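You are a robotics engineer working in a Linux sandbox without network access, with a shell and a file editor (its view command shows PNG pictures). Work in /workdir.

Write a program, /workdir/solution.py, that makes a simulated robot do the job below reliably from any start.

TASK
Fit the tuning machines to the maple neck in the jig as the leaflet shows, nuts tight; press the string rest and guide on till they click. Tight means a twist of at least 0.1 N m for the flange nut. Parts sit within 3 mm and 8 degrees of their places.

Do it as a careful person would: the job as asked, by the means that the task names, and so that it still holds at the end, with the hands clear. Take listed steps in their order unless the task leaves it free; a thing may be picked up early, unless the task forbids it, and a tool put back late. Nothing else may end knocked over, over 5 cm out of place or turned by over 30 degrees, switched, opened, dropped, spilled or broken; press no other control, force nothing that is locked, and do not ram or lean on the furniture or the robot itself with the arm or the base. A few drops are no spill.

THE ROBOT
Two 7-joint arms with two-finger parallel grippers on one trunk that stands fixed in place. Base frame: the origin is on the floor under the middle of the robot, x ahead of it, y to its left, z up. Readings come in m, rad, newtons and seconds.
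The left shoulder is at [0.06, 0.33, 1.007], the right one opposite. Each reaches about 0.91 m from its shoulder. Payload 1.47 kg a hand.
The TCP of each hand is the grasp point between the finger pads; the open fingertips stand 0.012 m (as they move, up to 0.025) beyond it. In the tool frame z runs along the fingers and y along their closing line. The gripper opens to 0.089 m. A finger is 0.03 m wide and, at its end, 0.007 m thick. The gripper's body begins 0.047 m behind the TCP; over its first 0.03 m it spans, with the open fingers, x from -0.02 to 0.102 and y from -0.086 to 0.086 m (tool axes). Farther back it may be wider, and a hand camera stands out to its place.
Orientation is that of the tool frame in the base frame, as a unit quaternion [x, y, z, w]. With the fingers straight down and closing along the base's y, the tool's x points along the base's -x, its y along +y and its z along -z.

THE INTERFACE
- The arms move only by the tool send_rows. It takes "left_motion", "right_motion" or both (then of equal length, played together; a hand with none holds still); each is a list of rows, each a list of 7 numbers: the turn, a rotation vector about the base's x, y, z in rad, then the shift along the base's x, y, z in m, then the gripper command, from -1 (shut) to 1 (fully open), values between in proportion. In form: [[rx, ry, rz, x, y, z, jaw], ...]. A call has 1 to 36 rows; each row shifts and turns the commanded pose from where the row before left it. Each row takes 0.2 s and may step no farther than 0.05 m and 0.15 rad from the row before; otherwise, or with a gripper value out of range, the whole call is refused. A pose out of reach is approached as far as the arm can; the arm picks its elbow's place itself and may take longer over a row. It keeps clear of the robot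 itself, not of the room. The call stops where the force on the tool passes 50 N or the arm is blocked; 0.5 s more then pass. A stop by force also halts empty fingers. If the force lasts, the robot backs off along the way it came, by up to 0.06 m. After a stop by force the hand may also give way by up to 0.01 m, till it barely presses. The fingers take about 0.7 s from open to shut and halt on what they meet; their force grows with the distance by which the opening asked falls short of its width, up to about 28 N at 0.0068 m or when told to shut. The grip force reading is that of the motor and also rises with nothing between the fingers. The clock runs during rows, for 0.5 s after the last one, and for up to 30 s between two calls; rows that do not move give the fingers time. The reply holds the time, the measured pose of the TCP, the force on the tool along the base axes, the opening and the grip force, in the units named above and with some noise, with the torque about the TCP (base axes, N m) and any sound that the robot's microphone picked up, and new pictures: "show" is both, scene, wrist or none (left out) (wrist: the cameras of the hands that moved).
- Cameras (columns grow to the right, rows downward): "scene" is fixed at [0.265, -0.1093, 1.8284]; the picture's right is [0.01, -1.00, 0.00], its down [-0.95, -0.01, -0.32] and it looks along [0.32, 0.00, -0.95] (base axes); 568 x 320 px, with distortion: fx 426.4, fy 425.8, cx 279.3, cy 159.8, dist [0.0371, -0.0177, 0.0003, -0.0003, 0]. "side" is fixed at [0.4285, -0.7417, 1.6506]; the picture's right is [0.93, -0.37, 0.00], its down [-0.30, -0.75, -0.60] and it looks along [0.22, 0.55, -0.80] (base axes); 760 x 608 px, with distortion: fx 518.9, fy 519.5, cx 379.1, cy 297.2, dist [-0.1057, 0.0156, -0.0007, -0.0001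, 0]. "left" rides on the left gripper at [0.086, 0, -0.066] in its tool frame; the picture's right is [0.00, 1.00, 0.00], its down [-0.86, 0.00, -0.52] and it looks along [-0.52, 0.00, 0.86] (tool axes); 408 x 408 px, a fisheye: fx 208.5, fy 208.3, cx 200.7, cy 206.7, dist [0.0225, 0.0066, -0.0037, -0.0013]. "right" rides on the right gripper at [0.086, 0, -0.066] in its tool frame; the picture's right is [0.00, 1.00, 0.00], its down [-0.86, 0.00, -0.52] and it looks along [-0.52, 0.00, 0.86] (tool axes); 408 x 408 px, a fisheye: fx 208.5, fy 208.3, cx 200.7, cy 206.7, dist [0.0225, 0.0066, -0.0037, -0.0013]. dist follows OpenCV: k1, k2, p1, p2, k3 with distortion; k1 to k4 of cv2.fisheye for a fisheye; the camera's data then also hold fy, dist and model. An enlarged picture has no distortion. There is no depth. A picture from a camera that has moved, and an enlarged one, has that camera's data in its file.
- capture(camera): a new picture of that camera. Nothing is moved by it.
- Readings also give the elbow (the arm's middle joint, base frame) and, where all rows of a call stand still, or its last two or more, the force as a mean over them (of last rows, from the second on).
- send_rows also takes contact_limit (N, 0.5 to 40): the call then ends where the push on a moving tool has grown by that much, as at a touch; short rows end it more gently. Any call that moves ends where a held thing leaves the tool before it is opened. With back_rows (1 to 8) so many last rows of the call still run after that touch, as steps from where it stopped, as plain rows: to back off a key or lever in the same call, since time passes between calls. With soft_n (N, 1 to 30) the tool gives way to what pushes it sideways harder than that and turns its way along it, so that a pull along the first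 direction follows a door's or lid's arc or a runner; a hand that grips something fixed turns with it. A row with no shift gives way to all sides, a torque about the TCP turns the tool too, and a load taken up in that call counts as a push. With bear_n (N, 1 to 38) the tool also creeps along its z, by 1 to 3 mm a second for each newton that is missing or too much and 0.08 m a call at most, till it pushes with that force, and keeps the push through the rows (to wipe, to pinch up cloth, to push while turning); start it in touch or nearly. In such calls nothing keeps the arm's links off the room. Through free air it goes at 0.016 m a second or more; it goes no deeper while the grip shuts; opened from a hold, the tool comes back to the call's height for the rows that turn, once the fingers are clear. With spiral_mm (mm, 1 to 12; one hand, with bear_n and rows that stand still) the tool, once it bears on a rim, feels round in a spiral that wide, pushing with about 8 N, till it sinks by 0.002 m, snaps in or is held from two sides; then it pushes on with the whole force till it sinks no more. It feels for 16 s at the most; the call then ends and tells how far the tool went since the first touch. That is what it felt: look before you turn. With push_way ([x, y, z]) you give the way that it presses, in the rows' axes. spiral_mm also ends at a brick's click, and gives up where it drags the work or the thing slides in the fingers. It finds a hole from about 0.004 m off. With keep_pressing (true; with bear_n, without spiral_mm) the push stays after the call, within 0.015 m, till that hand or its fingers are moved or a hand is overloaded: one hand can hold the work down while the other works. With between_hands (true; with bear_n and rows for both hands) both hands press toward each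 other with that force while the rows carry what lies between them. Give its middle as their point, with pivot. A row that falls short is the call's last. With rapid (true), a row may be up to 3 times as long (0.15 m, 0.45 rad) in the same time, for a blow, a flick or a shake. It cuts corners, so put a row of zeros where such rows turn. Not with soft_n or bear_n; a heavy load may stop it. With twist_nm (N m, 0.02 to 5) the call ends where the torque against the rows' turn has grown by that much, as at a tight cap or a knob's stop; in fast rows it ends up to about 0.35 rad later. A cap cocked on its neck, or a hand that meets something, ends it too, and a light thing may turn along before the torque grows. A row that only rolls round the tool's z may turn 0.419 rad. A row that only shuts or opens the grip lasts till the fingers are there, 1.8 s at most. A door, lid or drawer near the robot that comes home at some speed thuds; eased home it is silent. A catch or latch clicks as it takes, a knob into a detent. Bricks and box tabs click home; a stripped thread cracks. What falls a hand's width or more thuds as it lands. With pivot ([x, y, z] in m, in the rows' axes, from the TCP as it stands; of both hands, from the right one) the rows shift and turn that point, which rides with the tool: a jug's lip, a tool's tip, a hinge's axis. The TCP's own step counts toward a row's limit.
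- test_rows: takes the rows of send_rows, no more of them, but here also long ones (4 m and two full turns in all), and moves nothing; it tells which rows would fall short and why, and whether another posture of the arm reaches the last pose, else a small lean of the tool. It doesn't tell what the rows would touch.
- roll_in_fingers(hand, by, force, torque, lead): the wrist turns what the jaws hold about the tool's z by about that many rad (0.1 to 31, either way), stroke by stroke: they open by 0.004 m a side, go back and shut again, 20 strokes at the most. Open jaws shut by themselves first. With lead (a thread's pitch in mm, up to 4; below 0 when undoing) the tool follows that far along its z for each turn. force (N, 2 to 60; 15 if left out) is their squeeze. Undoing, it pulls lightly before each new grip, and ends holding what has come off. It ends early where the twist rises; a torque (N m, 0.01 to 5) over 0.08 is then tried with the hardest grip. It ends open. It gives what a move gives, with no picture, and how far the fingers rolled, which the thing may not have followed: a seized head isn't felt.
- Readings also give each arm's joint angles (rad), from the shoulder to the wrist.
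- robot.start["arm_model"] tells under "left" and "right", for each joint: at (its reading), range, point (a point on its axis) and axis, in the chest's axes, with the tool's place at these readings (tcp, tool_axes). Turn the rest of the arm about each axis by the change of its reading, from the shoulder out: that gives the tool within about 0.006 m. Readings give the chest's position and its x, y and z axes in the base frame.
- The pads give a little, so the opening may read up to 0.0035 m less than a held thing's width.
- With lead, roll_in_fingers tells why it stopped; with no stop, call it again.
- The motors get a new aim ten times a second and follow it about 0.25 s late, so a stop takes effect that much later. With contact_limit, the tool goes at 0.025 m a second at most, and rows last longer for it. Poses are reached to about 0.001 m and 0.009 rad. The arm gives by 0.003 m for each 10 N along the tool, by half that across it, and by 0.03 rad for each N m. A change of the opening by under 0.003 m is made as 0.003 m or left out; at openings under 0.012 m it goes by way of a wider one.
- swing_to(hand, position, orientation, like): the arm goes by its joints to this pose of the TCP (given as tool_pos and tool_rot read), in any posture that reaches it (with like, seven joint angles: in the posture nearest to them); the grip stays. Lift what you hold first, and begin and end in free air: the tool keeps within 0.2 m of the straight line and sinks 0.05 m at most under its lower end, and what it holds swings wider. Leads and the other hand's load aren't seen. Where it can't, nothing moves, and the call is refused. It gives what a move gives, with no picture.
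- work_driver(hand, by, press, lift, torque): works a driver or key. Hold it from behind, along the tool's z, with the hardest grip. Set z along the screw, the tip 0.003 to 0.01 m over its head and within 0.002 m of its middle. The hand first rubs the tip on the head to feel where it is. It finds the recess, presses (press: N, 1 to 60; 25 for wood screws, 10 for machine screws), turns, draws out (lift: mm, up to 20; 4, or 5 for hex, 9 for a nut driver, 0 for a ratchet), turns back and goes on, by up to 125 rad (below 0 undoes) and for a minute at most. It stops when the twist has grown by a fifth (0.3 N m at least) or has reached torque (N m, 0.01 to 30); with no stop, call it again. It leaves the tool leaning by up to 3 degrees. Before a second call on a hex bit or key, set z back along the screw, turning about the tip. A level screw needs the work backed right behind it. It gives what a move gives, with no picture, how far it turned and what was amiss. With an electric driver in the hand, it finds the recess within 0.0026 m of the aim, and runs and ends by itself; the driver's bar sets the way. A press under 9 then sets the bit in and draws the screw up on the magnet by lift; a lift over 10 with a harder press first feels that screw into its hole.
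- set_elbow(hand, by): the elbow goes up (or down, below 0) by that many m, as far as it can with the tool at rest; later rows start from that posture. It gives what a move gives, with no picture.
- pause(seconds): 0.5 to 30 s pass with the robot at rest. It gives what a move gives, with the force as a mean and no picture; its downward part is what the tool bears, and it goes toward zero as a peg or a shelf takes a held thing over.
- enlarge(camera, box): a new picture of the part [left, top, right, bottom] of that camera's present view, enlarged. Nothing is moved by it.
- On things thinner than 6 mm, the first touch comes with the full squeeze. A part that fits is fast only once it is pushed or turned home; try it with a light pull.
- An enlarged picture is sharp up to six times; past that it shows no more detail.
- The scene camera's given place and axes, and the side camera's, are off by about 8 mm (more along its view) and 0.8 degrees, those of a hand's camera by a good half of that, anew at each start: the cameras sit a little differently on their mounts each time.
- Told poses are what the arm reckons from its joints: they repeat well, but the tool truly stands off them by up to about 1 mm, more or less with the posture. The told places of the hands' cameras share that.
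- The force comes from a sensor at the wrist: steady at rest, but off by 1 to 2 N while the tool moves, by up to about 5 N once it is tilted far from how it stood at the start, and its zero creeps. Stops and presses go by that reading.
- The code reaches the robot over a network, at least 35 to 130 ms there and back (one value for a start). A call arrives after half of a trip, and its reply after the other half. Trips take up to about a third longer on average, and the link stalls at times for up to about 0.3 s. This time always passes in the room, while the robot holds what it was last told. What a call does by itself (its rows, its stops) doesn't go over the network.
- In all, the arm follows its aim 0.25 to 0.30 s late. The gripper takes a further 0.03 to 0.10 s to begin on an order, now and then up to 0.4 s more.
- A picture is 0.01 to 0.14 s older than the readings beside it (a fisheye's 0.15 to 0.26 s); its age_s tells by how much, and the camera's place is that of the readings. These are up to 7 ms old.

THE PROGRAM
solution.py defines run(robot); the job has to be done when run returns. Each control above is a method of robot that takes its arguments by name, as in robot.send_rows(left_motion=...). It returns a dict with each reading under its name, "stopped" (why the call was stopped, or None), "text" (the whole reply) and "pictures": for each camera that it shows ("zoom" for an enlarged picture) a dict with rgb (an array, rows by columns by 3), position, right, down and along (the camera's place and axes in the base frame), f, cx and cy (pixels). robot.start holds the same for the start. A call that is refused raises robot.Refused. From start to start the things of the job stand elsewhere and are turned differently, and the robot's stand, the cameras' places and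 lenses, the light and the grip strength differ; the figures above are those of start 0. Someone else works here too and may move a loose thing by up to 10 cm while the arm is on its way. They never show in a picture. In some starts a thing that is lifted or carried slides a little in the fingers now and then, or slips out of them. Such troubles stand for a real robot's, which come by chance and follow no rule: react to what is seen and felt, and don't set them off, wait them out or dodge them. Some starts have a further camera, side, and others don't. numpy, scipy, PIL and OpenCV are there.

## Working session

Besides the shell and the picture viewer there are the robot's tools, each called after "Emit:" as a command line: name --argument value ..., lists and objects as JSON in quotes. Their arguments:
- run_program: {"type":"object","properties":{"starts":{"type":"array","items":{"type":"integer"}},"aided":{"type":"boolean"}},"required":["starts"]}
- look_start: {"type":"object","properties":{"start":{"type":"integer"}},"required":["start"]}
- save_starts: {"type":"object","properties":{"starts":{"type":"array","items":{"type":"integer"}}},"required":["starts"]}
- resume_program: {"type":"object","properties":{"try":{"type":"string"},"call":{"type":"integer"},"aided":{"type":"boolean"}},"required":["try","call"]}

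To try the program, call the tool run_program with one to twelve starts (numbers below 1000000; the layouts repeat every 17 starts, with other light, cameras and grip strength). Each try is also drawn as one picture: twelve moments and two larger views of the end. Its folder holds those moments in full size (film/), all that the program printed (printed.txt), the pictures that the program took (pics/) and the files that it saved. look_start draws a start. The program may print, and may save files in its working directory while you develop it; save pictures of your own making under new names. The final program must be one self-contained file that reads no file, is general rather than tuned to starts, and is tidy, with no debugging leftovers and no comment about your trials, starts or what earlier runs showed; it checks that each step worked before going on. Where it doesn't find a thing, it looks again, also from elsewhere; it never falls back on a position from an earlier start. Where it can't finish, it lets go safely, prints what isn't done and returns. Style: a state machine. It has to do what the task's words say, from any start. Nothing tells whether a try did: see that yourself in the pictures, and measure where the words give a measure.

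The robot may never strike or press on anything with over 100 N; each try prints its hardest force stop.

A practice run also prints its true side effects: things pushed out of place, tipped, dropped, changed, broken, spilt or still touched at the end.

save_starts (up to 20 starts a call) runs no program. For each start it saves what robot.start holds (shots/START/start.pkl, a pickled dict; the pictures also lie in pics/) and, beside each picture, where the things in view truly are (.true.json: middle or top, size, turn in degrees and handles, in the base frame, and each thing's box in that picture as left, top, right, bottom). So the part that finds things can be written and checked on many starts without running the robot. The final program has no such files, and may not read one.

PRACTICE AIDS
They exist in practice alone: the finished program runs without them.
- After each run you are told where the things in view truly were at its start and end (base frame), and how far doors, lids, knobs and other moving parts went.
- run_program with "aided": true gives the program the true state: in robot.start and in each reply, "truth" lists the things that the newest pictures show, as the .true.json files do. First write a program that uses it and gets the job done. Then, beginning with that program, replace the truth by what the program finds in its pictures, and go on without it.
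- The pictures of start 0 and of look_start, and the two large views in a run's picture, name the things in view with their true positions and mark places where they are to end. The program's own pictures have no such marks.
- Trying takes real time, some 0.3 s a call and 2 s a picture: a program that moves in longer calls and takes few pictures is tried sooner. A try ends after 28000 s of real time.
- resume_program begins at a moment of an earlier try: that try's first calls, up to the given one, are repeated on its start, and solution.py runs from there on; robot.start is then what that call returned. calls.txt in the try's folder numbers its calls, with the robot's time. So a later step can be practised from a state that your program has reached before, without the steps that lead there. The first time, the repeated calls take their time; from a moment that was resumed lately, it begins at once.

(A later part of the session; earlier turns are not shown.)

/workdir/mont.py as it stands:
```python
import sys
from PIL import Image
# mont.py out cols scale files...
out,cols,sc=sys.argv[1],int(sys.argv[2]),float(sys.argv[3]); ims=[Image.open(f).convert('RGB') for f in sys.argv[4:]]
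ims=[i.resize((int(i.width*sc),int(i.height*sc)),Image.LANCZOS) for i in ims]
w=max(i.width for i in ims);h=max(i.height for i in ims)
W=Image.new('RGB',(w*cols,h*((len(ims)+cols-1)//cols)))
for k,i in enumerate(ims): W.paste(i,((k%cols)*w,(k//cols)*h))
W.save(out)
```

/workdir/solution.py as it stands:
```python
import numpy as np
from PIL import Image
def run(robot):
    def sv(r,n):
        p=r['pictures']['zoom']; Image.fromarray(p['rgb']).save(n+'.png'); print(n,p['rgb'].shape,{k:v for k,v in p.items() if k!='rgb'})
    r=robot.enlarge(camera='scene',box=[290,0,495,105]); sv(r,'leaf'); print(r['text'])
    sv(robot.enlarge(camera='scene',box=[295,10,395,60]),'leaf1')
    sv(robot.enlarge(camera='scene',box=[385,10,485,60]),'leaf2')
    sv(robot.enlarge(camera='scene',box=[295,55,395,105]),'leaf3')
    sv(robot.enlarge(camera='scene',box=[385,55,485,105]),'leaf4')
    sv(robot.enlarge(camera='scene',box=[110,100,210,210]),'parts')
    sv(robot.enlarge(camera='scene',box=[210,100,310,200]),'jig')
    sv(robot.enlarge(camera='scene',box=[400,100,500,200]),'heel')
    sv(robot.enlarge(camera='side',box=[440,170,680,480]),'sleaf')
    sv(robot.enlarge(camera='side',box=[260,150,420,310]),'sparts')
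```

View /workdir/runs/002_start0/film.png

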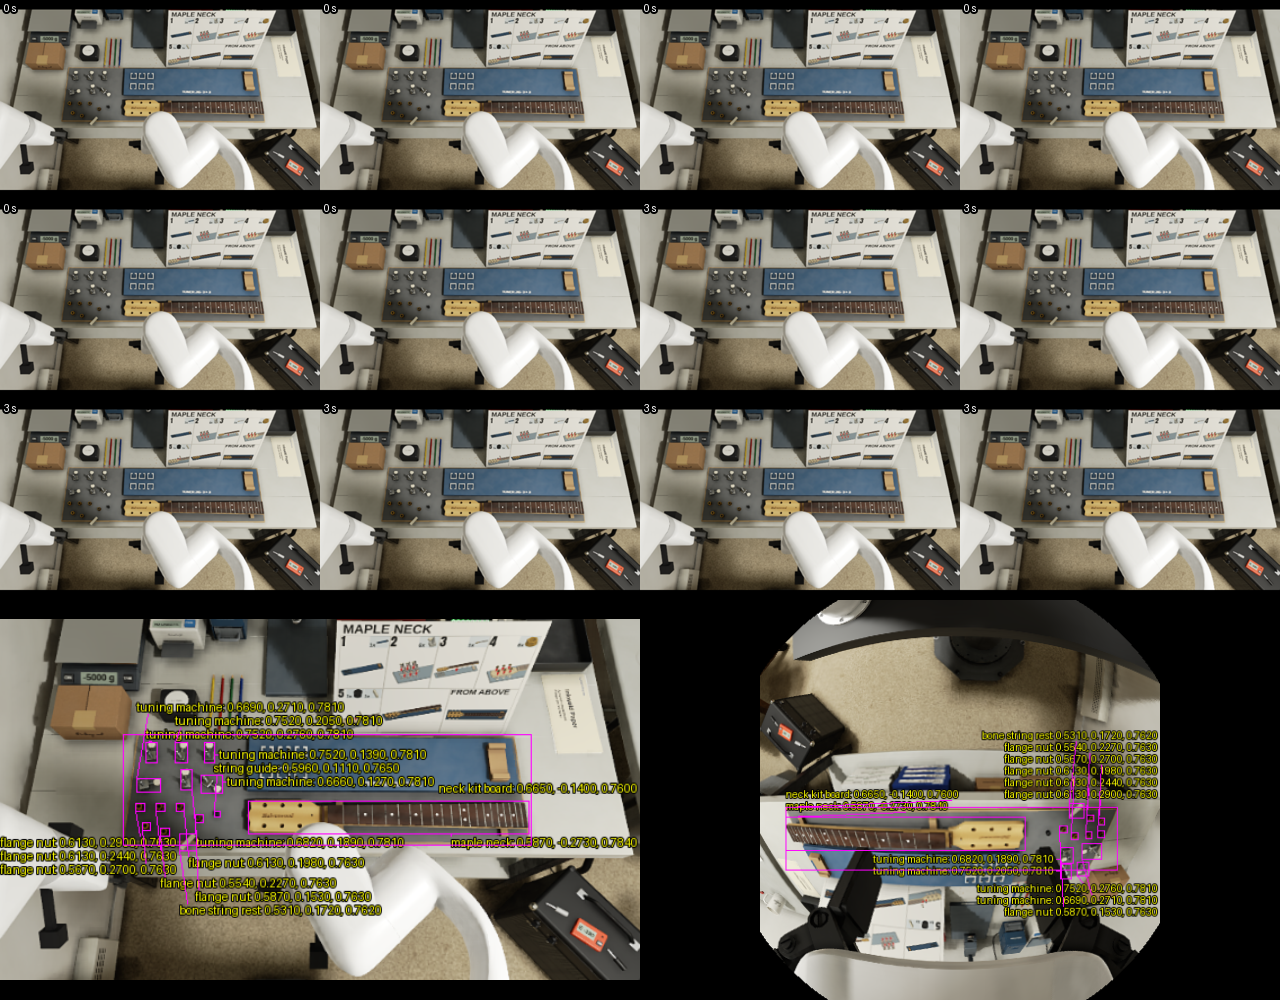

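```bash
cd /workdir; cat > lib0.py <<'E'
import numpy as np, cv2, pickle
from scipy.spatial.transform import Rotation as Rot
from PIL import Image
np.set_printoptions(precision=4,suppress=True,linewidth=160)
def down(yaw=0.,pitch=0.,roll=0.):
    "degrees; yaw about base z, pitch about tool y, roll about tool x"
    return Rot.from_euler('z',yaw,degrees=True)*Rot.from_quat([0,1,0,0])*Rot.from_euler('y',pitch,degrees=True)*Rot.from_euler('x',roll,degrees=True)
class X:
    def __init__(s,robot):
        s.rb=robot; s.r=robot.start; s.jaw={h:min(1,2*s.r[h+'_width']/0.089-1) for h in('left','right')}; s.n=0
        s.truth=robot.start.get('truth')
    def pos(s,h): return np.array(s.r[h+'_tool_pos'])
    def rot(s,h): return Rot.from_quat(s.r[h+'_tool_rot'])
    def rows(s,h,rows,**k):
        s.r=s.rb.send_rows(**{h+'_motion':[[float(x) for x in r] for r in rows]},**k); return s.r
    def go(s,h,p=None,R=None,w=None,step=0.04,astep=0.14,hold=0,**k):
        p0=s.pos(h);R0=s.rot(h)
        d=np.zeros(3) if p is None else np.array(p)-p0
        rv=np.zeros(3) if R is None else (R*R0.inv()).as_rotvec()
        if w is not None: s.jaw[h]=2*w/0.089-1
        n=int(max(1,np.ceil(np.linalg.norm(d)/step),np.ceil(np.linalg.norm(rv)/astep)))
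        rows=[[*(rv/n),*(d/n),s.jaw[h]]]*n+[[0]*6+[s.jaw[h]]]*hold
        for i in range(0,len(rows),36):
            s.rows(h,rows[i:i+36],**k)
            if s.r['stopped']: break
        return s.r
    def rep(s,h,t=''):
        r=s.r; print(t,'t',r['clock'],'p',np.array(r[h+'_tool_pos']),'e',(s.rot(h)*down().inv()).as_euler('xyz',degrees=True).round(2),'F',r[h+'_force'],'T',r[h+'_wrist_torque'],'w',r[h+'_width'],r[h+'_gripper_force'],r['stopped'] or '', r.get('sound','') )
    def sv(s,p,n,h=None):
        Image.fromarray(p['rgb']).save(n+'.png')
        q={k:v for k,v in p.items() if k!='rgb'}
        if h: q['tp']=s.pos(h); q['tq']=s.rot(h).as_quat(); q['w']=s.r[h+'_width']
        pickle.dump(q,open(n+'.pkl','wb'))
    def cap(s,h,n):
        r=s.rb.capture(camera=h); p=r['pictures'][h]; s.sv(p,n,h if h in('left','right') else None); s.last=r; return p
    def zoom(s,h,box,n):
        r=s.rb.enlarge(camera=h,box=[int(b) for b in box]); p=r['pictures']['zoom']; s.sv(p,n,h if h in('left','right') else None); s.last=r; return p
    def px(s,h,P):
        c=s.rb.start['pictures'][h] if h in s.rb.start['pictures'] else None
        R=s.rot(h); C=s.pos(h)+R.apply([0.086,0,-0.066]); M=R.apply([[0,1,0],[-0.855,0,-0.519],[-0.519,0,0.855]])
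        v=M@(np.array(P)-C); th=np.arctan2(np.hypot(v[0],v[1]),v[2]); u=v[:2]/max(1e-9,np.hypot(v[0],v[1]))
        return np.array([204,204])+208*th*u
    def zat(s,h,P,half,n):
        u=s.px(h,P); return s.zoom(h,[u[0]-half,u[1]-half,u[0]+half,u[1]+half],n)
E
cat > e1.py <<'E'
def run(robot):
    x=X(robot); h='left'
    x.go('right',[0.40,-0.35,1.05]); x.rep('right')
    x.go(h,[0.62,0.2,0.95]); x.rep(h); x.cap(h,'a0'); print(x.last['text'], x.last.keys())
    x.go(h,[0.66,0.19,0.84]); x.rep(h); x.cap(h,'a1')
    x.zat(h,[0.682,0.189,0.781],40,'t1'); print(x.last['text'],{k:v for k,v in x.last['pictures']['zoom'].items() if k!='rgb'})
    x.zat(h,[0.666,0.127,0.781],40,'t2')
    x.zat(h,[0.669,0.271,0.781],40,'t3')
    x.zat(h,[0.613,0.198,0.763],34,'n1')
    x.go(h,[0.58,0.14,0.83]); x.rep(h); x.cap(h,'a2')
    x.zat(h,[0.596,0.111,0.765],34,'g1')
    x.zat(h,[0.531,0.172,0.762],45,'r1')
    x.zat(h,[0.587,0.153,0.763],34,'n2')
    x.go(h,[0.59,-0.05,0.85]); x.rep(h); x.cap(h,'a3')
    x.zat(h,[0.587,-0.11,0.79],45,'h1')
    x.zat(h,[0.587,-0.02,0.79],75,'h2')
    x.go(h,[0.72,-0.02,0.85]); x.rep(h); x.cap(h,'a4')
    x.zat(h,[0.72,-0.02,0.775],75,'j1')
    x.zat(h,[0.70,-0.02,0.775],34,'j2')
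    x.go(h,[0.5,0.2,1.0])
    h='right'
    x.go(h,[0.62,-0.5,0.9]); x.rep(h); x.cap(h,'a5')
    x.zat(h,[0.72,-0.54,0.78],60,'k1')
    x.zat(h,[0.587,-0.54,0.78],60,'k2')
    x.go(h,[0.52,-0.2,0.86]); x.rep(h); x.cap(h,'a6')
    x.zat(h,[0.587,-0.15,0.78],60,'k3')
E
cat lib0.py e1.py > solution.py
```

```text
(no output)
```

Emit:
run_program --starts '[0]'

```text
start 0: the program ran to its end; ended at 27 s after 30 calls; force stops 0; side effects: none; picture: runs/004_start0/film.png
truly, at the start (base frame, m): tuning machine middle [0.752, 0.276, 0.781], turned -84.0 degrees; tuning machine middle [0.752, 0.205, 0.781], turned -98.0 degrees; tuning machine middle [0.752, 0.139, 0.781], turned -87.0 degrees; tuning machine middle [0.669, 0.271, 0.781], turned -165.0 degrees; tuning machine middle [0.682, 0.189, 0.781], turned -81.0 degrees; tuning machine middle [0.666, 0.127, 0.781], turned 145.0 degrees; maple neck middle [0.587, -0.273, 0.784], turned -90.0 degrees; flange nut middle [0.613, 0.29, 0.763], turned -90.0 degrees; flange nut middle [0.613, 0.244, 0.763], turned -73.0 degrees; flange nut middle [0.613, 0.198, 0.763], turned -56.0 degrees; flange nut middle [0.567, 0.27, 0.763], turned -39.0 degrees; flange nut middle [0.554, 0.227, 0.763], turned 79.0 degrees; flange nut middle [0.587, 0.153, 0.763], turned -38.0 degrees; bone string rest middle [0.531, 0.172, 0.762], turned 152.0 degrees; string guide middle [0.596, 0.111, 0.765], turned -173.0 degrees; neck kit board middle [0.665, -0.14, 0.76], turned -90.0 degrees
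truly, at the end (base frame, m): tuning machine middle [0.752, 0.276, 0.781], turned -84.0 degrees; tuning machine middle [0.752, 0.205, 0.781], turned -98.0 degrees; tuning machine middle [0.752, 0.139, 0.781], turned -87.0 degrees; tuning machine middle [0.669, 0.271, 0.781], turned -165.0 degrees; tuning machine middle [0.682, 0.189, 0.781], turned -81.0 degrees; tuning machine middle [0.666, 0.127, 0.781], turned 145.0 degrees; maple neck middle [0.587, -0.273, 0.784], turned -90.0 degrees; flange nut middle [0.613, 0.29, 0.763], turned -90.0 degrees; flange nut middle [0.613, 0.244, 0.763], turned -73.0 degrees; flange nut middle [0.613, 0.198, 0.763], turned -56.0 degrees; flange nut middle [0.567, 0.27, 0.763], turned -39.0 degrees; flange nut middle [0.554, 0.227, 0.763], turned 79.0 degrees; flange nut middle [0.587, 0.153, 0.763], turned -38.0 degrees; bone string rest middle [0.531, 0.172, 0.762], turned 152.0 degrees; string guide middle [0.596, 0.111, 0.765], turned -173.0 degrees; neck kit board middle [0.665, -0.14, 0.76], turned -90.0 degrees
 t 1.9 p [ 0.3994 -0.35    1.0507] e [0.23 0.   0.  ] F [-0.1, -0.1, -0.3] T [0.02, -0.01, 0.01] w 0.0889 0.0  
 t 4.8 p [0.6195 0.2003 0.9509] e [0. 0. 0.] F [0.0, 0.2, 0.2] T [-0.03, 0.01, 0.0] w 0.0889 0.1  
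taken dict_keys(['stopped', 'text', 'taken', 'pictures'])
 t 6.4 p [0.6606 0.1896 0.8403] e [ 0.    0.   -0.11] F [0.2, -0.4, 0.3] T [0.04, 0.03, 0.0] w 0.0889 0.1  
4.86 times; it has an f, cx and cy of its own {'position': array([0.5746, 0.1907, 0.9065]), 'right': array([ 0.0008,  1.    , -0.0011]), 'down': array([ 0.8548, -0.0001,  0.5189]), 'along': array([ 0.5189, -0.0013, -0.8548]), 'f': 1013.2, 'cx': 191.7, 'cy': 48.0, 'age_s': 0.238}
 t 9.9 p [0.5804 0.1406 0.8284] e [0. 0. 0.] F [0.1, 0.0, 0.2] T [0.0, 0.01, 0.0] w 0.0889 0.1  
 t 13.0 p [ 0.5892 -0.0501  0.8501] e [ 0.11  0.   -0.11] F [0.0, 0.2, 0.1] T [-0.02, 0.01, 0.0] w 0.0889 0.1  
 t 16.1 p [ 0.6826 -0.0285  0.8504] e [0. 0. 0.] F [0.1, 0.1, 0.2] T [-0.01, 0.01, 0.0] w 0.0889 0.0  
 t 23.1 p [ 0.6203 -0.4995  0.8995] e [0.11 0.23 0.  ] F [0.6, 0.7, 0.3] T [-0.1, 0.09, 0.0] w 0.0889 0.1  
 t 26.3 p [ 0.5202 -0.2014  0.8602] e [-0.23 -0.   -0.23] F [0.4, 0.1, -0.1] T [-0.04, 0.05, 0.01] w 0.0889 0.0
```

```bash
cd /workdir; d=runs/004_start0; python3 mont.py pics/m.png 4 1 $(for n in a1 t1 t2 t3 n1 a2 g1 r1 n2 a3 h1 h2 a4 j1 j2 a5 k1 k2 a6 k3; do echo $d/$n.png; done)
```

```text
(no output)
```

View /workdir/pics/m.png

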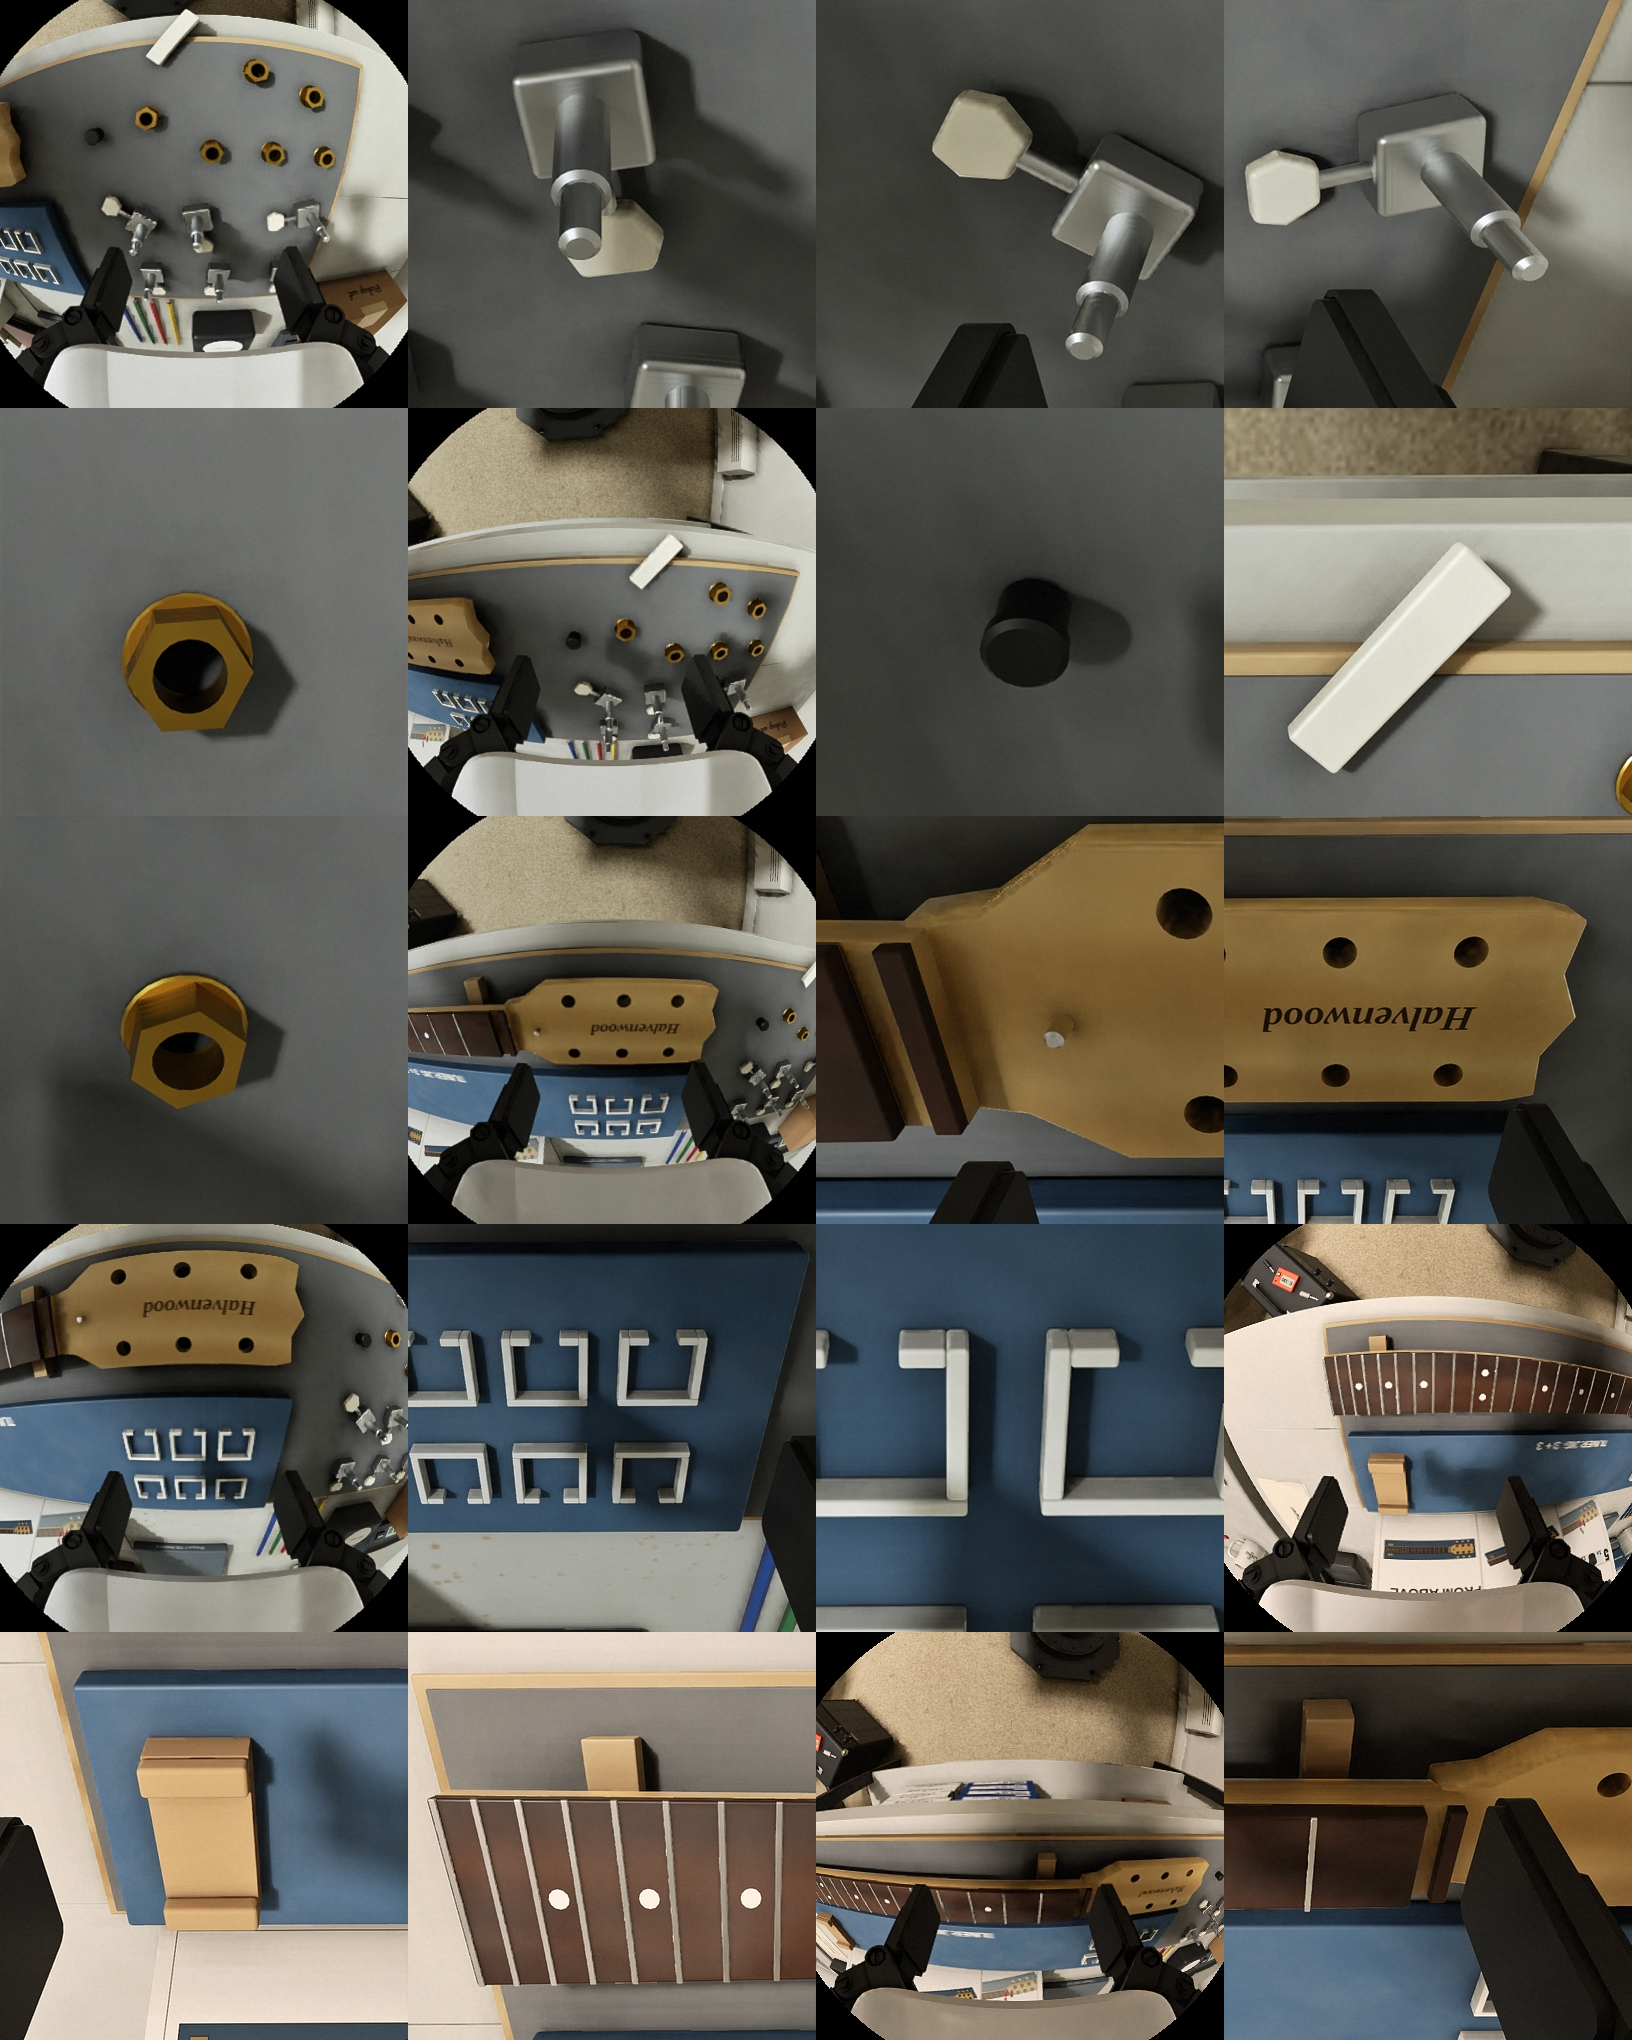

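```bash
cd /workdir; cat >> lib0.py <<'E'
def yaw_of(R):
    v=R.apply([0,1,0]); return np.degrees(np.arctan2(-v[0],v[1]))
def goy(x,h,p,yaw,pitch=0,roll=0,**k):
    "move with unwrapped yaw"
    y0=getattr(x,'yaw',{}).get(h)
    if y0 is None:
        x.yaw=getattr(x,'yaw',{}); y0=yaw_of(x.rot(h)); 
        if h=='left' and y0<-45: y0+=360
        if h=='right' and y0>45: y0-=360
    n=int(np.ceil(max(1,abs(yaw-y0)/150))); p0=x.pos(h)
    for i in range(1,n+1):
        x.go(h,p0+(np.array(p)-p0)*i/n,down(y0+(yaw-y0)*i/n,pitch*i/n,roll*i/n),**k)
    x.yaw[h]=yaw
def view(x,h,P,yaw,dist,ang=0,pitch=0,**k):
    "camera at dist from P, seen ang degrees off the tool's z toward the fingers"
    R=down(yaw,pitch); a=np.radians(ang)
    goy(x,h,np.array(P)-R.apply(np.array([0.086,0,-0.066])+dist*np.array([-np.sin(a),0,np.cos(a)])),yaw,pitch,**k)
E
cat > e2.py <<'E'
import json,time
def run(robot):
    x=X(robot); h='left'
    print(robot.start['truth'])
    x.go('right',[0.40,-0.40,1.05])
    H=np.array([0.437,0.015,0.786]); k=0
    for yaw,dist,ang,pitch in [(0,0.16,15,0),(0,0.24,15,0),(45,0.16,25,0),(90,0.16,15,0),(135,0.2,30,0),(180,0.16,15,0),(180,0.16,31,25),(225,0.2,30,0),(270,0.16,15,0),(270,0.22,31,0)]:
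        view(x,h,H,yaw,dist,ang,pitch); x.rep(h); print(x.r['left_joint angles'])
        x.zat(h,H,208*0.07/dist,f'c{k}'); k+=1
    print(x.last.keys(), x.last.get('truth'))
    J=np.array([0.57,0.015,0.775]); k=0
    for yaw,dist,ang,pitch in [(270,0.16,15,0),(180,0.16,15,0),(135,0.16,35,0),(90,0.16,15,0),(0,0.16,35,0)]:
        view(x,h,J,yaw,dist,ang,pitch); x.rep(h); print(x.r['left_joint angles'])
        x.zat(h,J,208*0.07/dist,f'j{k}'); k+=1
E
cat lib0.py e2.py > solution.py
```

```text
(no output)
```

Emit:
run_program --starts '[5]' --aided true

```text
start 5: the program ran to its end; ended at 36 s after 31 calls; force stops 0; side effects: none; picture: runs/005_start5/film.png
truly, at the start (base frame, m): tuning machine middle [0.602, 0.326, 0.781], turned -84.0 degrees; tuning machine middle [0.605, 0.273, 0.781], turned 175.0 degrees; tuning machine middle [0.602, 0.19, 0.781], turned -87.0 degrees; tuning machine middle [0.532, 0.304, 0.781], turned -94.0 degrees; tuning machine middle [0.528, 0.235, 0.781], turned 35.0 degrees; tuning machine middle [0.513, 0.142, 0.781], turned 45.0 degrees; maple neck middle [0.437, -0.223, 0.784], turned -90.0 degrees; flange nut middle [0.463, 0.34, 0.763], turned -90.0 degrees; flange nut middle [0.463, 0.294, 0.763], turned -73.0 degrees; flange nut middle [0.468, 0.215, 0.763], turned -177.0 degrees; flange nut middle [0.417, 0.32, 0.763], turned -39.0 degrees; flange nut middle [0.417, 0.274, 0.763], turned -22.0 degrees; flange nut middle [0.417, 0.228, 0.763], turned -5.0 degrees; bone string rest middle [0.396, 0.128, 0.762], turned -174.0 degrees; string guide middle [0.437, 0.182, 0.765], turned -90.0 degrees; neck kit board middle [0.515, -0.09, 0.76], turned -90.0 degrees
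truly, at the end (base frame, m): tuning machine middle [0.602, 0.326, 0.781], turned -84.0 degrees; tuning machine middle [0.605, 0.273, 0.781], turned 175.0 degrees; tuning machine middle [0.602, 0.19, 0.781], turned -87.0 degrees; tuning machine middle [0.532, 0.304, 0.781], turned -94.0 degrees; tuning machine middle [0.528, 0.235, 0.781], turned 35.0 degrees; tuning machine middle [0.513, 0.142, 0.781], turned 45.0 degrees; maple neck middle [0.437, -0.223, 0.784], turned -90.0 degrees; flange nut middle [0.463, 0.34, 0.763], turned -90.0 degrees; flange nut middle [0.463, 0.294, 0.763], turned -73.0 degrees; flange nut middle [0.468, 0.215, 0.763], turned -177.0 degrees; flange nut middle [0.417, 0.32, 0.763], turned -39.0 degrees; flange nut middle [0.417, 0.274, 0.763], turned -22.0 degrees; flange nut middle [0.417, 0.228, 0.763], turned -5.0 degrees; bone string rest middle [0.396, 0.128, 0.762], turned -174.0 degrees; string guide middle [0.437, 0.182, 0.765], turned -90.0 degrees; neck kit board middle [0.515, -0.09, 0.76], turned -90.0 degrees
, 0.235, 0.781], 'size': [0.022, 0.048, 0.044], 'yaw': 35.0, 'tilt': 0, 'foot_top_z': [0.759, 0.803]}, {'name': 'tuning machine', 'centre': [0.513, 0.142, 0.781], 'size': [0.022, 0.048, 0.044], 'yaw': 45.0, 'tilt': 0, 'foot_top_z': [0.759, 0.803]}, {'name': 'maple neck', 'centre': [0.437, -0.223, 0.784], 'size': [0.624, 0.074, 0.026], 'yaw': -90.0, 'tilt': 0, 'foot_top_z': [0.771, 0.796]}, {'name': 'flange nut', 'centre': [0.463, 0.34, 0.763], 'size': [0.018, 0.018, 0.008], 'yaw': -90.0, 'tilt': 0, 'foot_top_z': [0.759, 0.767]}, {'name': 'flange nut', 'centre': [0.463, 0.294, 0.763], 'size': [0.018, 0.018, 0.008], 'yaw': -73.0, 'tilt': 0, 'foot_top_z': [0.759, 0.767]}, {'name': 'flange nut', 'centre': [0.468, 0.215, 0.763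], 'size': [0.018, 0.018, 0.008], 'yaw': -177.0, 'tilt': 0, 'foot_top_z': [0.759, 0.767]}, {'name': 'flange nut', 'centre': [0.417, 0.32, 0.763], 'size': [0.018, 0.018, 0.008], 'yaw': -39.0, 'tilt': 0, 'foot_top_z': [0.759, 0.767]}, {'name': 'flange nut', 'centre': [0.417, 0.274, 0.763], 'size': [0.018, 0.018, 0.008], 'yaw': -22.0, 'tilt': 0, 'foot_top_z': [0.759, 0.767]}, {'name': 'flange nut', 'centre': [0.417, 0.228, 0.763], 'size': [0.018, 0.018, 0.008], 'yaw': -5.0, 'tilt': 0, 'foot_top_z': [0.759, 0.767]}, {'name': 'bone string rest', 'centre': [0.396, 0.128, 0.762], 'size': [0.006, 0.042, 0.012], 'yaw': -174.0, 'tilt': 90, 'foot_top_z': [0.759, 0.765]}, {'name': 'string guide', 'centre': [0.437, 0.182, 0.765], 'size': [0.012, 0.012, 0.012], 'yaw': -90.0, 'tilt': 0, 'foot_top_z': [0.759, 0.77]}, {'name': 'neck kit board', 'centre': [0.515, -0.09, 0.76], 'size': [0.92, 0.27, 0.021], 'yaw': -90.0, 'tilt': 0, 'foot_top_z': [0.75, 0.771]}]
 t 25.2 p [ 0.5702 -0.0296  0.8636] e [ -0.24   0.08 -89.84] F [-0.1, 0.0, -0.1] T [0.0, -0.01, 0.0] w 0.0887 0.2  
[1.082, 0.724, -0.648, 1.456, 0.461, 1.119, 1.927]
 t 28.5 p [0.525  0.0145 0.8636] e [  0.11  -0.23 180.  ] F [0.0, 0.0, 0.1] T [0.01, 0.0, 0.0] w 0.0887 0.0  
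[0.96, 0.447, -0.417, 1.796, 0.222, 0.946, 0.449]
 t 30.6 p [0.575  0.011  0.8405] e [  0.15  -0.06 134.97] F [0.0, 0.1, 0.0] T [-0.01, -0.01, 0.0] w 0.0887 0.1  
[0.752, 0.6, -0.244, 1.599, 0.168, 0.965, -0.335]
 t 32.7 p [0.5699 0.0593 0.8635] e [-0.16  0.16 89.84] F [0.0, -0.5, -0.1] T [0.07, -0.01, 0.0] w 0.0887 0.0  
[0.613, 0.463, -0.147, 1.735, 0.082, 0.946, -1.141]
 t 36.0 p [0.5647 0.0159 0.8394] e [ 0.11  0.11 -0.11] F [0.1, 0.1, 0.2] T [-0.02, 0.01, 0.0] w 0.0887 0.0  
[0.447, 0.555, 0.131, 1.66, -0.086, 0.934, -2.532]
```

```bash
cd /workdir; d=runs/005_start5; python3 mont.py pics/m.png 5 0.8 $d/c?.png $d/j?.png; tail -n +2 $d/printed.txt | cut -c1-130 | head -22
```

```text
 t 5.6 p [0.4814 0.0149 0.8742] e [0.23 0.11 0.  ] F [-0.2, 0.5, -0.1] T [-0.07, -0.03, 0.0] w 0.0887 0.0  
[0.955, 0.305, -0.339, 1.948, 0.126, 0.911, -2.587]
 t 7.2 p [0.4606 0.0146 0.9523] e [-0.23 -0.34  0.  ] F [-0.1, 0.1, -0.3] T [-0.01, -0.02, 0.0] w 0.0887 0.1  
[0.974, 0.148, -0.325, 1.915, 0.054, 1.08, -2.513]
 t 9.3 p [0.4501 0.0286 0.8642] e [-0.06  0.15 45.28] F [-0.1, 0.2, -0.1] T [-0.02, -0.01, 0.0] w 0.0887 0.1  
[1.065, 0.225, -0.426, 2.1, 0.127, 0.841, -1.787]
 t 11.4 p [0.437  0.0592 0.8752] e [-0.08  0.24 90.  ] F [-0.3, -0.1, 0.0] T [0.01, -0.05, 0.0] w 0.0887 0.0  
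[1.105, 0.112, -0.49, 2.206, 0.073, 0.836, -1.004]
 t 13.5 p [0.4467 0.0052 0.8935] e [  0.04  -0.11 134.72] F [0.4, 0.2, -0.5] T [-0.03, 0.04, 0.0] w 0.0887 0.0  
[1.225, 0.229, -0.557, 2.016, 0.15, 0.937, -0.201]
 t 15.6 p [0.3919 0.0148 0.8744] e [   0.11    0.   -180.  ] F [0.0, -0.1, -0.2] T [0.02, 0.0, 0.0] w 0.0887 0.0  
[1.339, 0.098, -0.588, 2.229, 0.075, 0.831, 0.702]
 t 17.3 p [0.4041 0.0155 0.8485] e [ -0.15  25.07 179.85] F [0.1, 0.0, 0.0] T [0.04, 0.01, 0.04] w 0.0887 0.1  
[1.419, 0.059, -0.621, 2.457, -0.721, 0.422, 1.431]
 t 19.7 p [0.4466 0.024  0.893 ] e [   0.11   -0.04 -134.97] F [0.0, 0.2, 0.0] T [-0.03, 0.0, 0.0] w 0.0887 0.0  
[1.321, 0.204, -0.682, 2.066, 0.164, 0.922, 1.335]
 t 21.8 p [ 0.4372 -0.0292  0.8741] e [ -0.08   0.08 -89.6 ] F [-0.1, 0.1, 0.2] T [-0.01, -0.02, 0.0] w 0.0887 0.0  
[1.408, 0.351, -0.703, 1.965, 0.283, 0.925, 2.142]
 t 23.2 p [0.4369 0.0429 0.9085] e [  0.08  -0.08 -90.32] F [0.0, 0.0, 0.0] T [0.0, -0.01, 0.0] w 0.0887 0.0  
[1.419, 0.108, -0.787, 2.124, 0.096, 0.941, 2.145]
dict_keys(['stopped', 'text', '2.86 times; it has an f, cx and cy of its own', 'truth', 'pictures']) [{'name': 'tuning machine', '
 t 25.2 p [ 0.5702 -0.0296  0.8636] e [ -0.24   0.08 -89.84] F [-0.1, 0.0, -0.1] T [0.0, -0.01, 0.0] w 0.0887 0.2  
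```

View /workdir/pics/m.png

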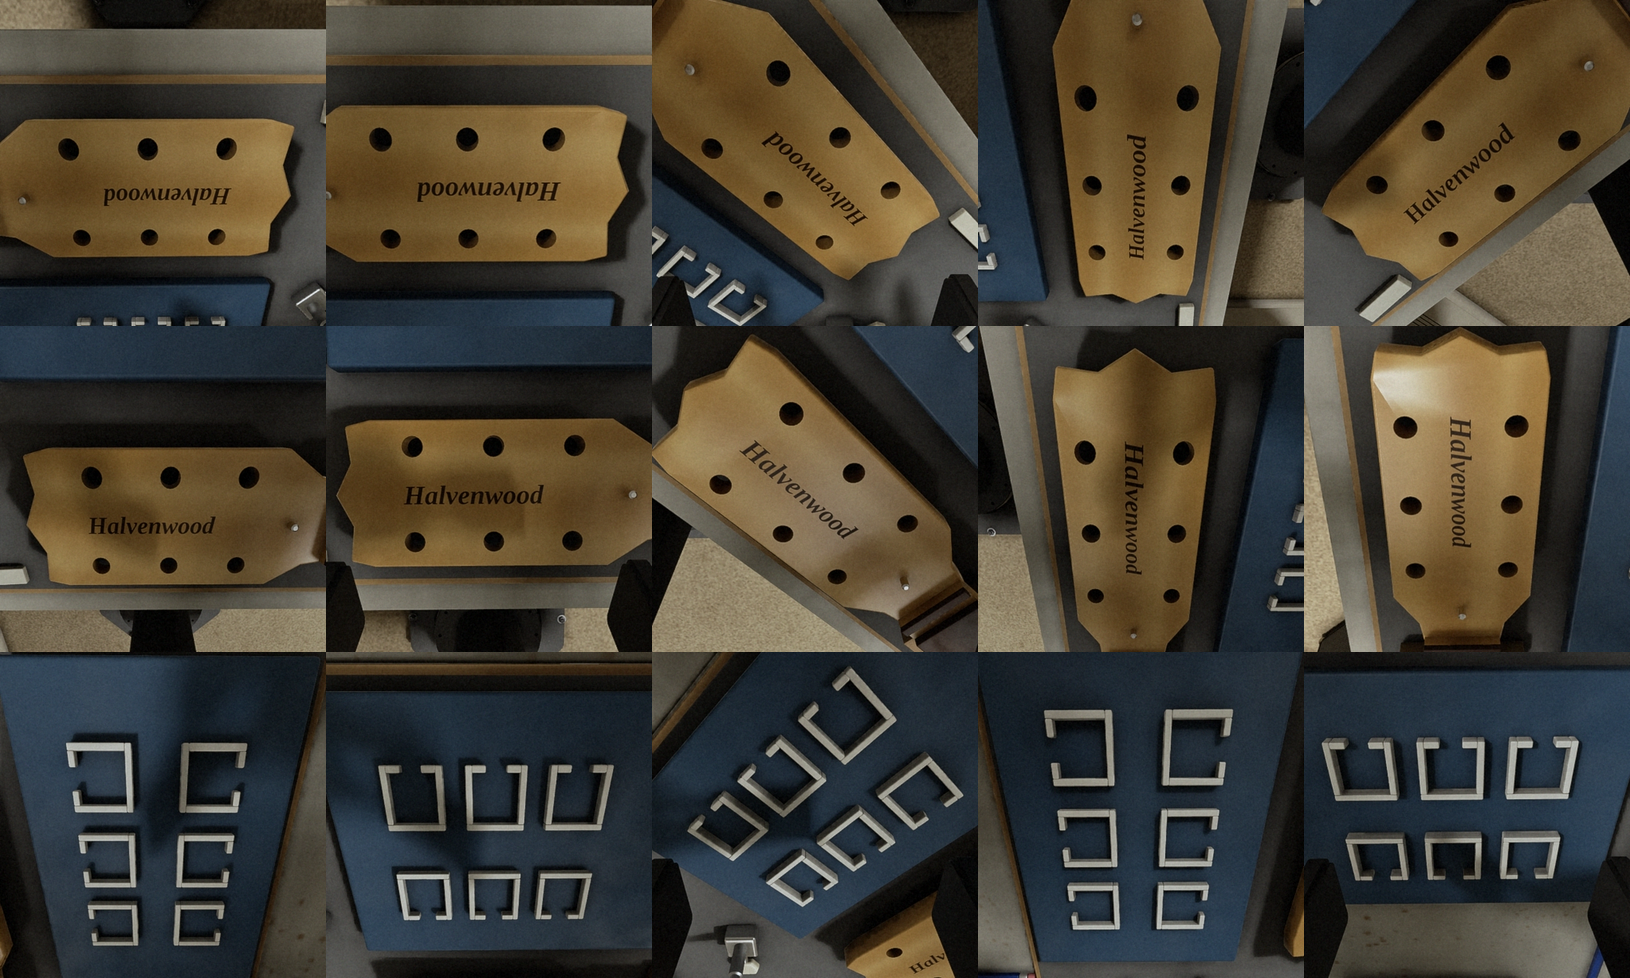

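```bash
cd /workdir; cat > ba.py <<'E'
import numpy as np,cv2,pickle,sys,itertools
from PIL import Image
from scipy.spatial.transform import Rotation as Rot
from scipy.optimize import least_squares
np.set_printoptions(precision=4,suppress=True,linewidth=160)
d='runs/005_start5'
def load(n):
    p=pickle.load(open(n+'.pkl','rb')); p['rgb']=np.array(Image.open(n+'.png')); 
    M=np.array([p['right'],p['down'],p['along']]).T; u,_,vt=np.linalg.svd(M); p['R']=u@vt; p['C']=np.array(p['position']); return p
def proj(p,P,c=np.zeros(6)):
    R=p['R']@Rot.from_rotvec(c[3:]).as_matrix(); C=p['C']+p['R']@c[:3]
    v=(np.atleast_2d(P)-C)@R; return v[:,:2]/v[:,2:]*p['f']+[p['cx'],p['cy']]
def back(p,uv,z,c=np.zeros(6)):
    R=p['R']@Rot.from_rotvec(c[3:]).as_matrix(); C=p['C']+p['R']@c[:3]
    uv=np.atleast_2d(uv); r=np.c_[(uv-[p['cx'],p['cy']])/p['f'],np.ones(len(uv))]@R.T
    return C+r*((z-C[2])/r[:,2])[:,None]
if __name__=='__main__':
    V=[load(f'{d}/c{k}') for k in range(10)]
    H=np.array([[0.437+a*0.024,0.015+b*0.038,0.786] for a in(-1,1) for b in(-1,0,1)])
    for p in V:
        T=Rot.from_quat(p['tq']); print(T.inv().apply(p['C']-p['tp']), T.inv().apply(p['R'][:,2]),T.inv().apply(p['R'][:,0]))
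        g=cv2.GaussianBlur(p['rgb'][...,0].astype(np.float32),(0,0),0.7)
        bg=cv2.morphologyEx(g,cv2.MORPH_CLOSE,np.ones((41,41)))
        n,lab,st,ce=cv2.connectedComponentsWithStats((g<0.55*bg).astype(np.uint8))
        ok=[i for i in range(1,n) if 150<st[i,4]<1200 and st[i,4]>0.7*st[i,2]*st[i,3] and 0.6<st[i,2]/st[i,3]<1.6]
        P=back(p,ce[ok],0.786); p['uv']=np.array([ce[ok][np.argmin(np.linalg.norm(P-h,axis=1))] for h in H])
    def res(x): return np.concatenate([(proj(p,x[6:].reshape(6,3),x[:6])-p['uv']).ravel() for p in V])
    s=least_squares(res,np.r_[np.zeros(6),H.ravel()],loss='soft_l1',x_scale=0.001)
    print(s.x[:6], np.degrees(s.x[3:6]));print(s.x[6:].reshape(6,3)); print(res(s.x).reshape(10,12).round(1))
    np.save('cal5.npy',s.x[:6])
    print('tool frame',Rot.from_quat(V[0]['tq']).inv().apply(V[0]['R']@s.x[:3]))
E
python3 ba.py
```

```text
[ 0.0869 -0.0013 -0.0663] [-0.5181 -0.0017  0.8553] [-0.0015  1.      0.0011]
[ 0.0868 -0.0012 -0.0665] [-0.5161  0.0005  0.8565] [-0.0003  1.     -0.0008]
[ 0.0877 -0.0005 -0.0669] [-0.518   0.      0.8554] [-0.0014  1.     -0.0009]
[ 0.0875  0.0007 -0.0666] [-0.5192 -0.0013  0.8546] [-0.002   1.      0.0003]
[ 0.0865  0.0011 -0.0666] [-0.5178 -0.0016  0.8555] [-0.0011  1.      0.0011]
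[ 0.086   0.0012 -0.0666] [-0.5169 -0.0025  0.8561] [-0.0024  1.      0.0015]
[ 0.0863  0.0013 -0.0665] [-0.5192  0.0002  0.8547] [-0.0019  1.     -0.0014]
[ 0.0855  0.0004 -0.0669] [-0.5174 -0.0013  0.8557] [-0.0011  1.      0.0009]
[ 0.0851 -0.0003 -0.0669] [-0.517  -0.0001  0.856 ] [-0.0011  1.     -0.0006]
[ 0.0854 -0.0008 -0.0665] [-0.516   0.0002  0.8566] [0.0008 1.     0.0002]
[-0.0018  0.0017 -0.0062 -0.0008  0.0069  0.0075] [-0.0457  0.396   0.429 ]
[[ 0.4114 -0.0323  0.7862]
 [ 0.4116  0.0082  0.7862]
 [ 0.4117  0.0488  0.7863]
 [ 0.4602 -0.0325  0.7861]
 [ 0.4603  0.0081  0.7861]
 [ 0.4605  0.0487  0.7862]]
[[ 0.5 -0.9  0.8 -0.7  1.1 -0.6  0.5 -0.6  0.7 -0.5  1.2 -0.3]
 [-0.1 -0.8  0.5 -0.5  1.3 -0.4 -0.  -0.1  0.5  0.1  1.3  0.2]
 [-0.8  1.  -1.1  0.5 -1.3  0.2 -0.1  0.7 -0.2  0.1 -0.5 -0.2]
 [-1.2  2.3 -0.9  1.4 -0.8  0.8 -0.3  2.6 -0.3  1.5 -0.2  1.1]
 [ 0.8 -0.8  0.4 -0.9  0.  -0.7  0.7 -1.4  0.1 -1.2  0.1 -1. ]
 [-0.8 -0.4 -0.6 -0.4 -0.7 -0.2 -1.2 -0.5 -1.  -0.2 -1.  -0. ]
 [ 2.1  0.   2.4  0.   2.5 -0.1  2.3  0.1  2.6 -0.   2.2 -0.1]
 [ 0.1  0.1  0.1  0.1  0.2  0.1  0.1  0.   0.2 -0.1  0.2 -0. ]
 [ 0.2 -0.5  0.2 -0.2  0.3  0.2 -0.2 -0.5 -0.2 -0.1 -0.   0.1]
 [-2.   1.1 -1.8  0.9 -1.7  0.6 -1.4  1.3 -1.5  0.9 -1.5  0.5]]
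tool frame [ 0.0018 -0.0018 -0.0062]
```

```bash
cd /workdir; cat > ba2.py <<'E'
from ba import *
V=[load(f'{d}/c{k}') for k in range(10)]
H=np.array([[0.436+a*0.024,0.008+b*0.040,0.786] for a in(-1,1) for b in(-1,0,1)])
for p in V:
    g=cv2.GaussianBlur(p['rgb'][...,0].astype(np.float32),(0,0),0.7)
    bg=cv2.morphologyEx(g,cv2.MORPH_CLOSE,np.ones((41,41)))
    n,lab,st,ce=cv2.connectedComponentsWithStats((g<0.6*bg).astype(np.uint8))
    ok=[i for i in range(1,n) if 150<st[i,4]<1200 and st[i,4]>0.7*st[i,2]*st[i,3] and 0.6<st[i,2]/st[i,3]<1.6]
    P=back(p,ce[ok],0.786); ii=[np.argmin(np.linalg.norm(P-h,axis=1)) for h in H]; p['uv']=ce[ok][ii]
    p['C0']=p['C'].copy(); p['f0']=p['f']
    Rm=np.array([[0,1,0],[-0.855,0,-0.5187],[-0.5187,0,0.855]]).T
    p['Rt']=p['R']@Rm.T; p['C1']=p['tp']+p['Rt']@[0.0864,0,-0.0666]
    print((p['C0']-p['C1'])*1000, p['f'],p['cx'],p['cy'], np.sqrt(st[ok][ii][:,4]*4/np.pi)[1]/p['f']*((H[1]-p['C'])@p['R'][:,2]))
for key in('C0','C1'):
  for usef in (0,1):
    for p in V: p['C']=p[key]
    def res(x):
        for p in V: p['f']=p['f0']*(1+usef*x[6])
        return np.r_[np.concatenate([(proj(p,x[7:].reshape(6,3),x[:6])-p['uv']).ravel() for p in V]),x[6]*0.001]
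    s=least_squares(res,np.r_[np.zeros(7),H.ravel()],x_scale=0.001)
    Q=s.x[7:].reshape(6,3)
    print(key,usef,s.x[:3]*1000, np.degrees(s.x[3:6]),s.x[6],'rms',np.sqrt(np.mean(s.fun**2)),Q.mean(0),(Q[2,1]-Q[0,1])/2,Q[3,0]-Q[0,0])
print(res(s.x)[:-1].reshape(10,12).round(1))
E
python3 ba2.py
```

```text
[-0.5729 -1.5312 -0.3303] 358.7 197.8 348.8 0.010511070899578947
[-0.5996 -1.1392 -0.3454] 601.2 190.4 415.5 0.010466046448769932
[-0.5671 -1.3576  0.208 ] 392.8 197.9 267.2 0.009959927885442307
[-0.5121 -1.0363  0.0885] 358.3 195.2 349.0 0.010210858626850056
[-0.5427 -0.7778 -0.1339] 536.6 195.3 228.7 0.00918495669298386
[-0.2623 -0.9273 -0.1846] 357.6 197.8 350.9 0.009730344675485727
[-0.0959 -1.2201 -0.1106] 408.9 195.3 213.2 0.010001615964452407
[-0.3555 -0.7695  0.1355] 531.9 196.8 230.0 0.009250340404594881
[-0.3413 -1.1775  0.1073] 358.3 195.2 349.0 0.01005390407342034
[-0.7377 -0.7858 -0.3537] 596.9 194.7 215.8 0.009295769489364227
C0 0 [-1.4825  1.6846 -5.9553] [-0.0535  0.3099  0.365 ] 9.08696375437805e-18 rms 0.9319881651730153 [0.436  0.0082 0.7863] 0.04055319252806298 0.04868804116729386
C0 1 [-1.4636  1.3094 -3.5541] [-0.1995  0.3052  0.3818] -0.016381012883707993 rms 0.8957043144397793 [0.436  0.0082 0.7865] 0.04057555541212432 0.04870535815449928
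C1 0 [-1.4314  1.5011 -5.1685] [0.0499 0.2584 0.3879] -4.12669192282729e-18 rms 1.0294219277703884 [0.4365 0.0093 0.7855] 0.04054314099293709 0.04867101526380474
C1 1 [-1.4171  1.1604 -3.0347] [-0.0808  0.2543  0.4031] -0.014569112547781433 rms 1.0038235300243896 [0.4365 0.0093 0.7857] 0.04056313737937633 0.04868633911496617
[[-0.6 -1.2 -0.3 -1.2  0.3 -0.9 -0.4 -1.  -0.2 -0.7  0.2 -0.3]
 [ 0.9 -0.2  1.1 -0.   1.4  0.2  0.9 -0.1  1.1  0.1  1.2  0.3]
 [-1.4  0.2 -1.3  0.3 -1.2  0.5 -0.9  0.2 -0.6  0.2 -0.6  0. ]
 [-0.8  1.8 -0.7  1.7 -0.6  1.3 -0.5  2.  -0.2  1.7 -0.1  1.4]
 [ 0.2 -0.   0.1 -0.   0.1 -0.1  0.4 -0.4 -0.  -0.3  0.4 -0.2]
 [-0.9 -0.7 -1.  -0.7 -1.  -0.4 -1.2 -1.4 -1.4 -1.1 -1.6 -0.9]
 [ 2.6  0.   2.6  0.   2.8 -0.2  2.8  0.1  3.  -0.   2.9 -0.1]
 [ 0.  -0.2  0.2 -0.1  0.3 -0.  -0.1 -0.1  0.1 -0.1  0.2 -0.2]
 [ 0.6  0.   0.6  0.1  0.4  0.1  0.2 -0.   0.3  0.2  0.6  0. ]
 [-1.7 -0.1 -1.7 -0.  -1.6  0.1 -2.   0.1 -1.9  0.1 -1.9  0.2]]
```

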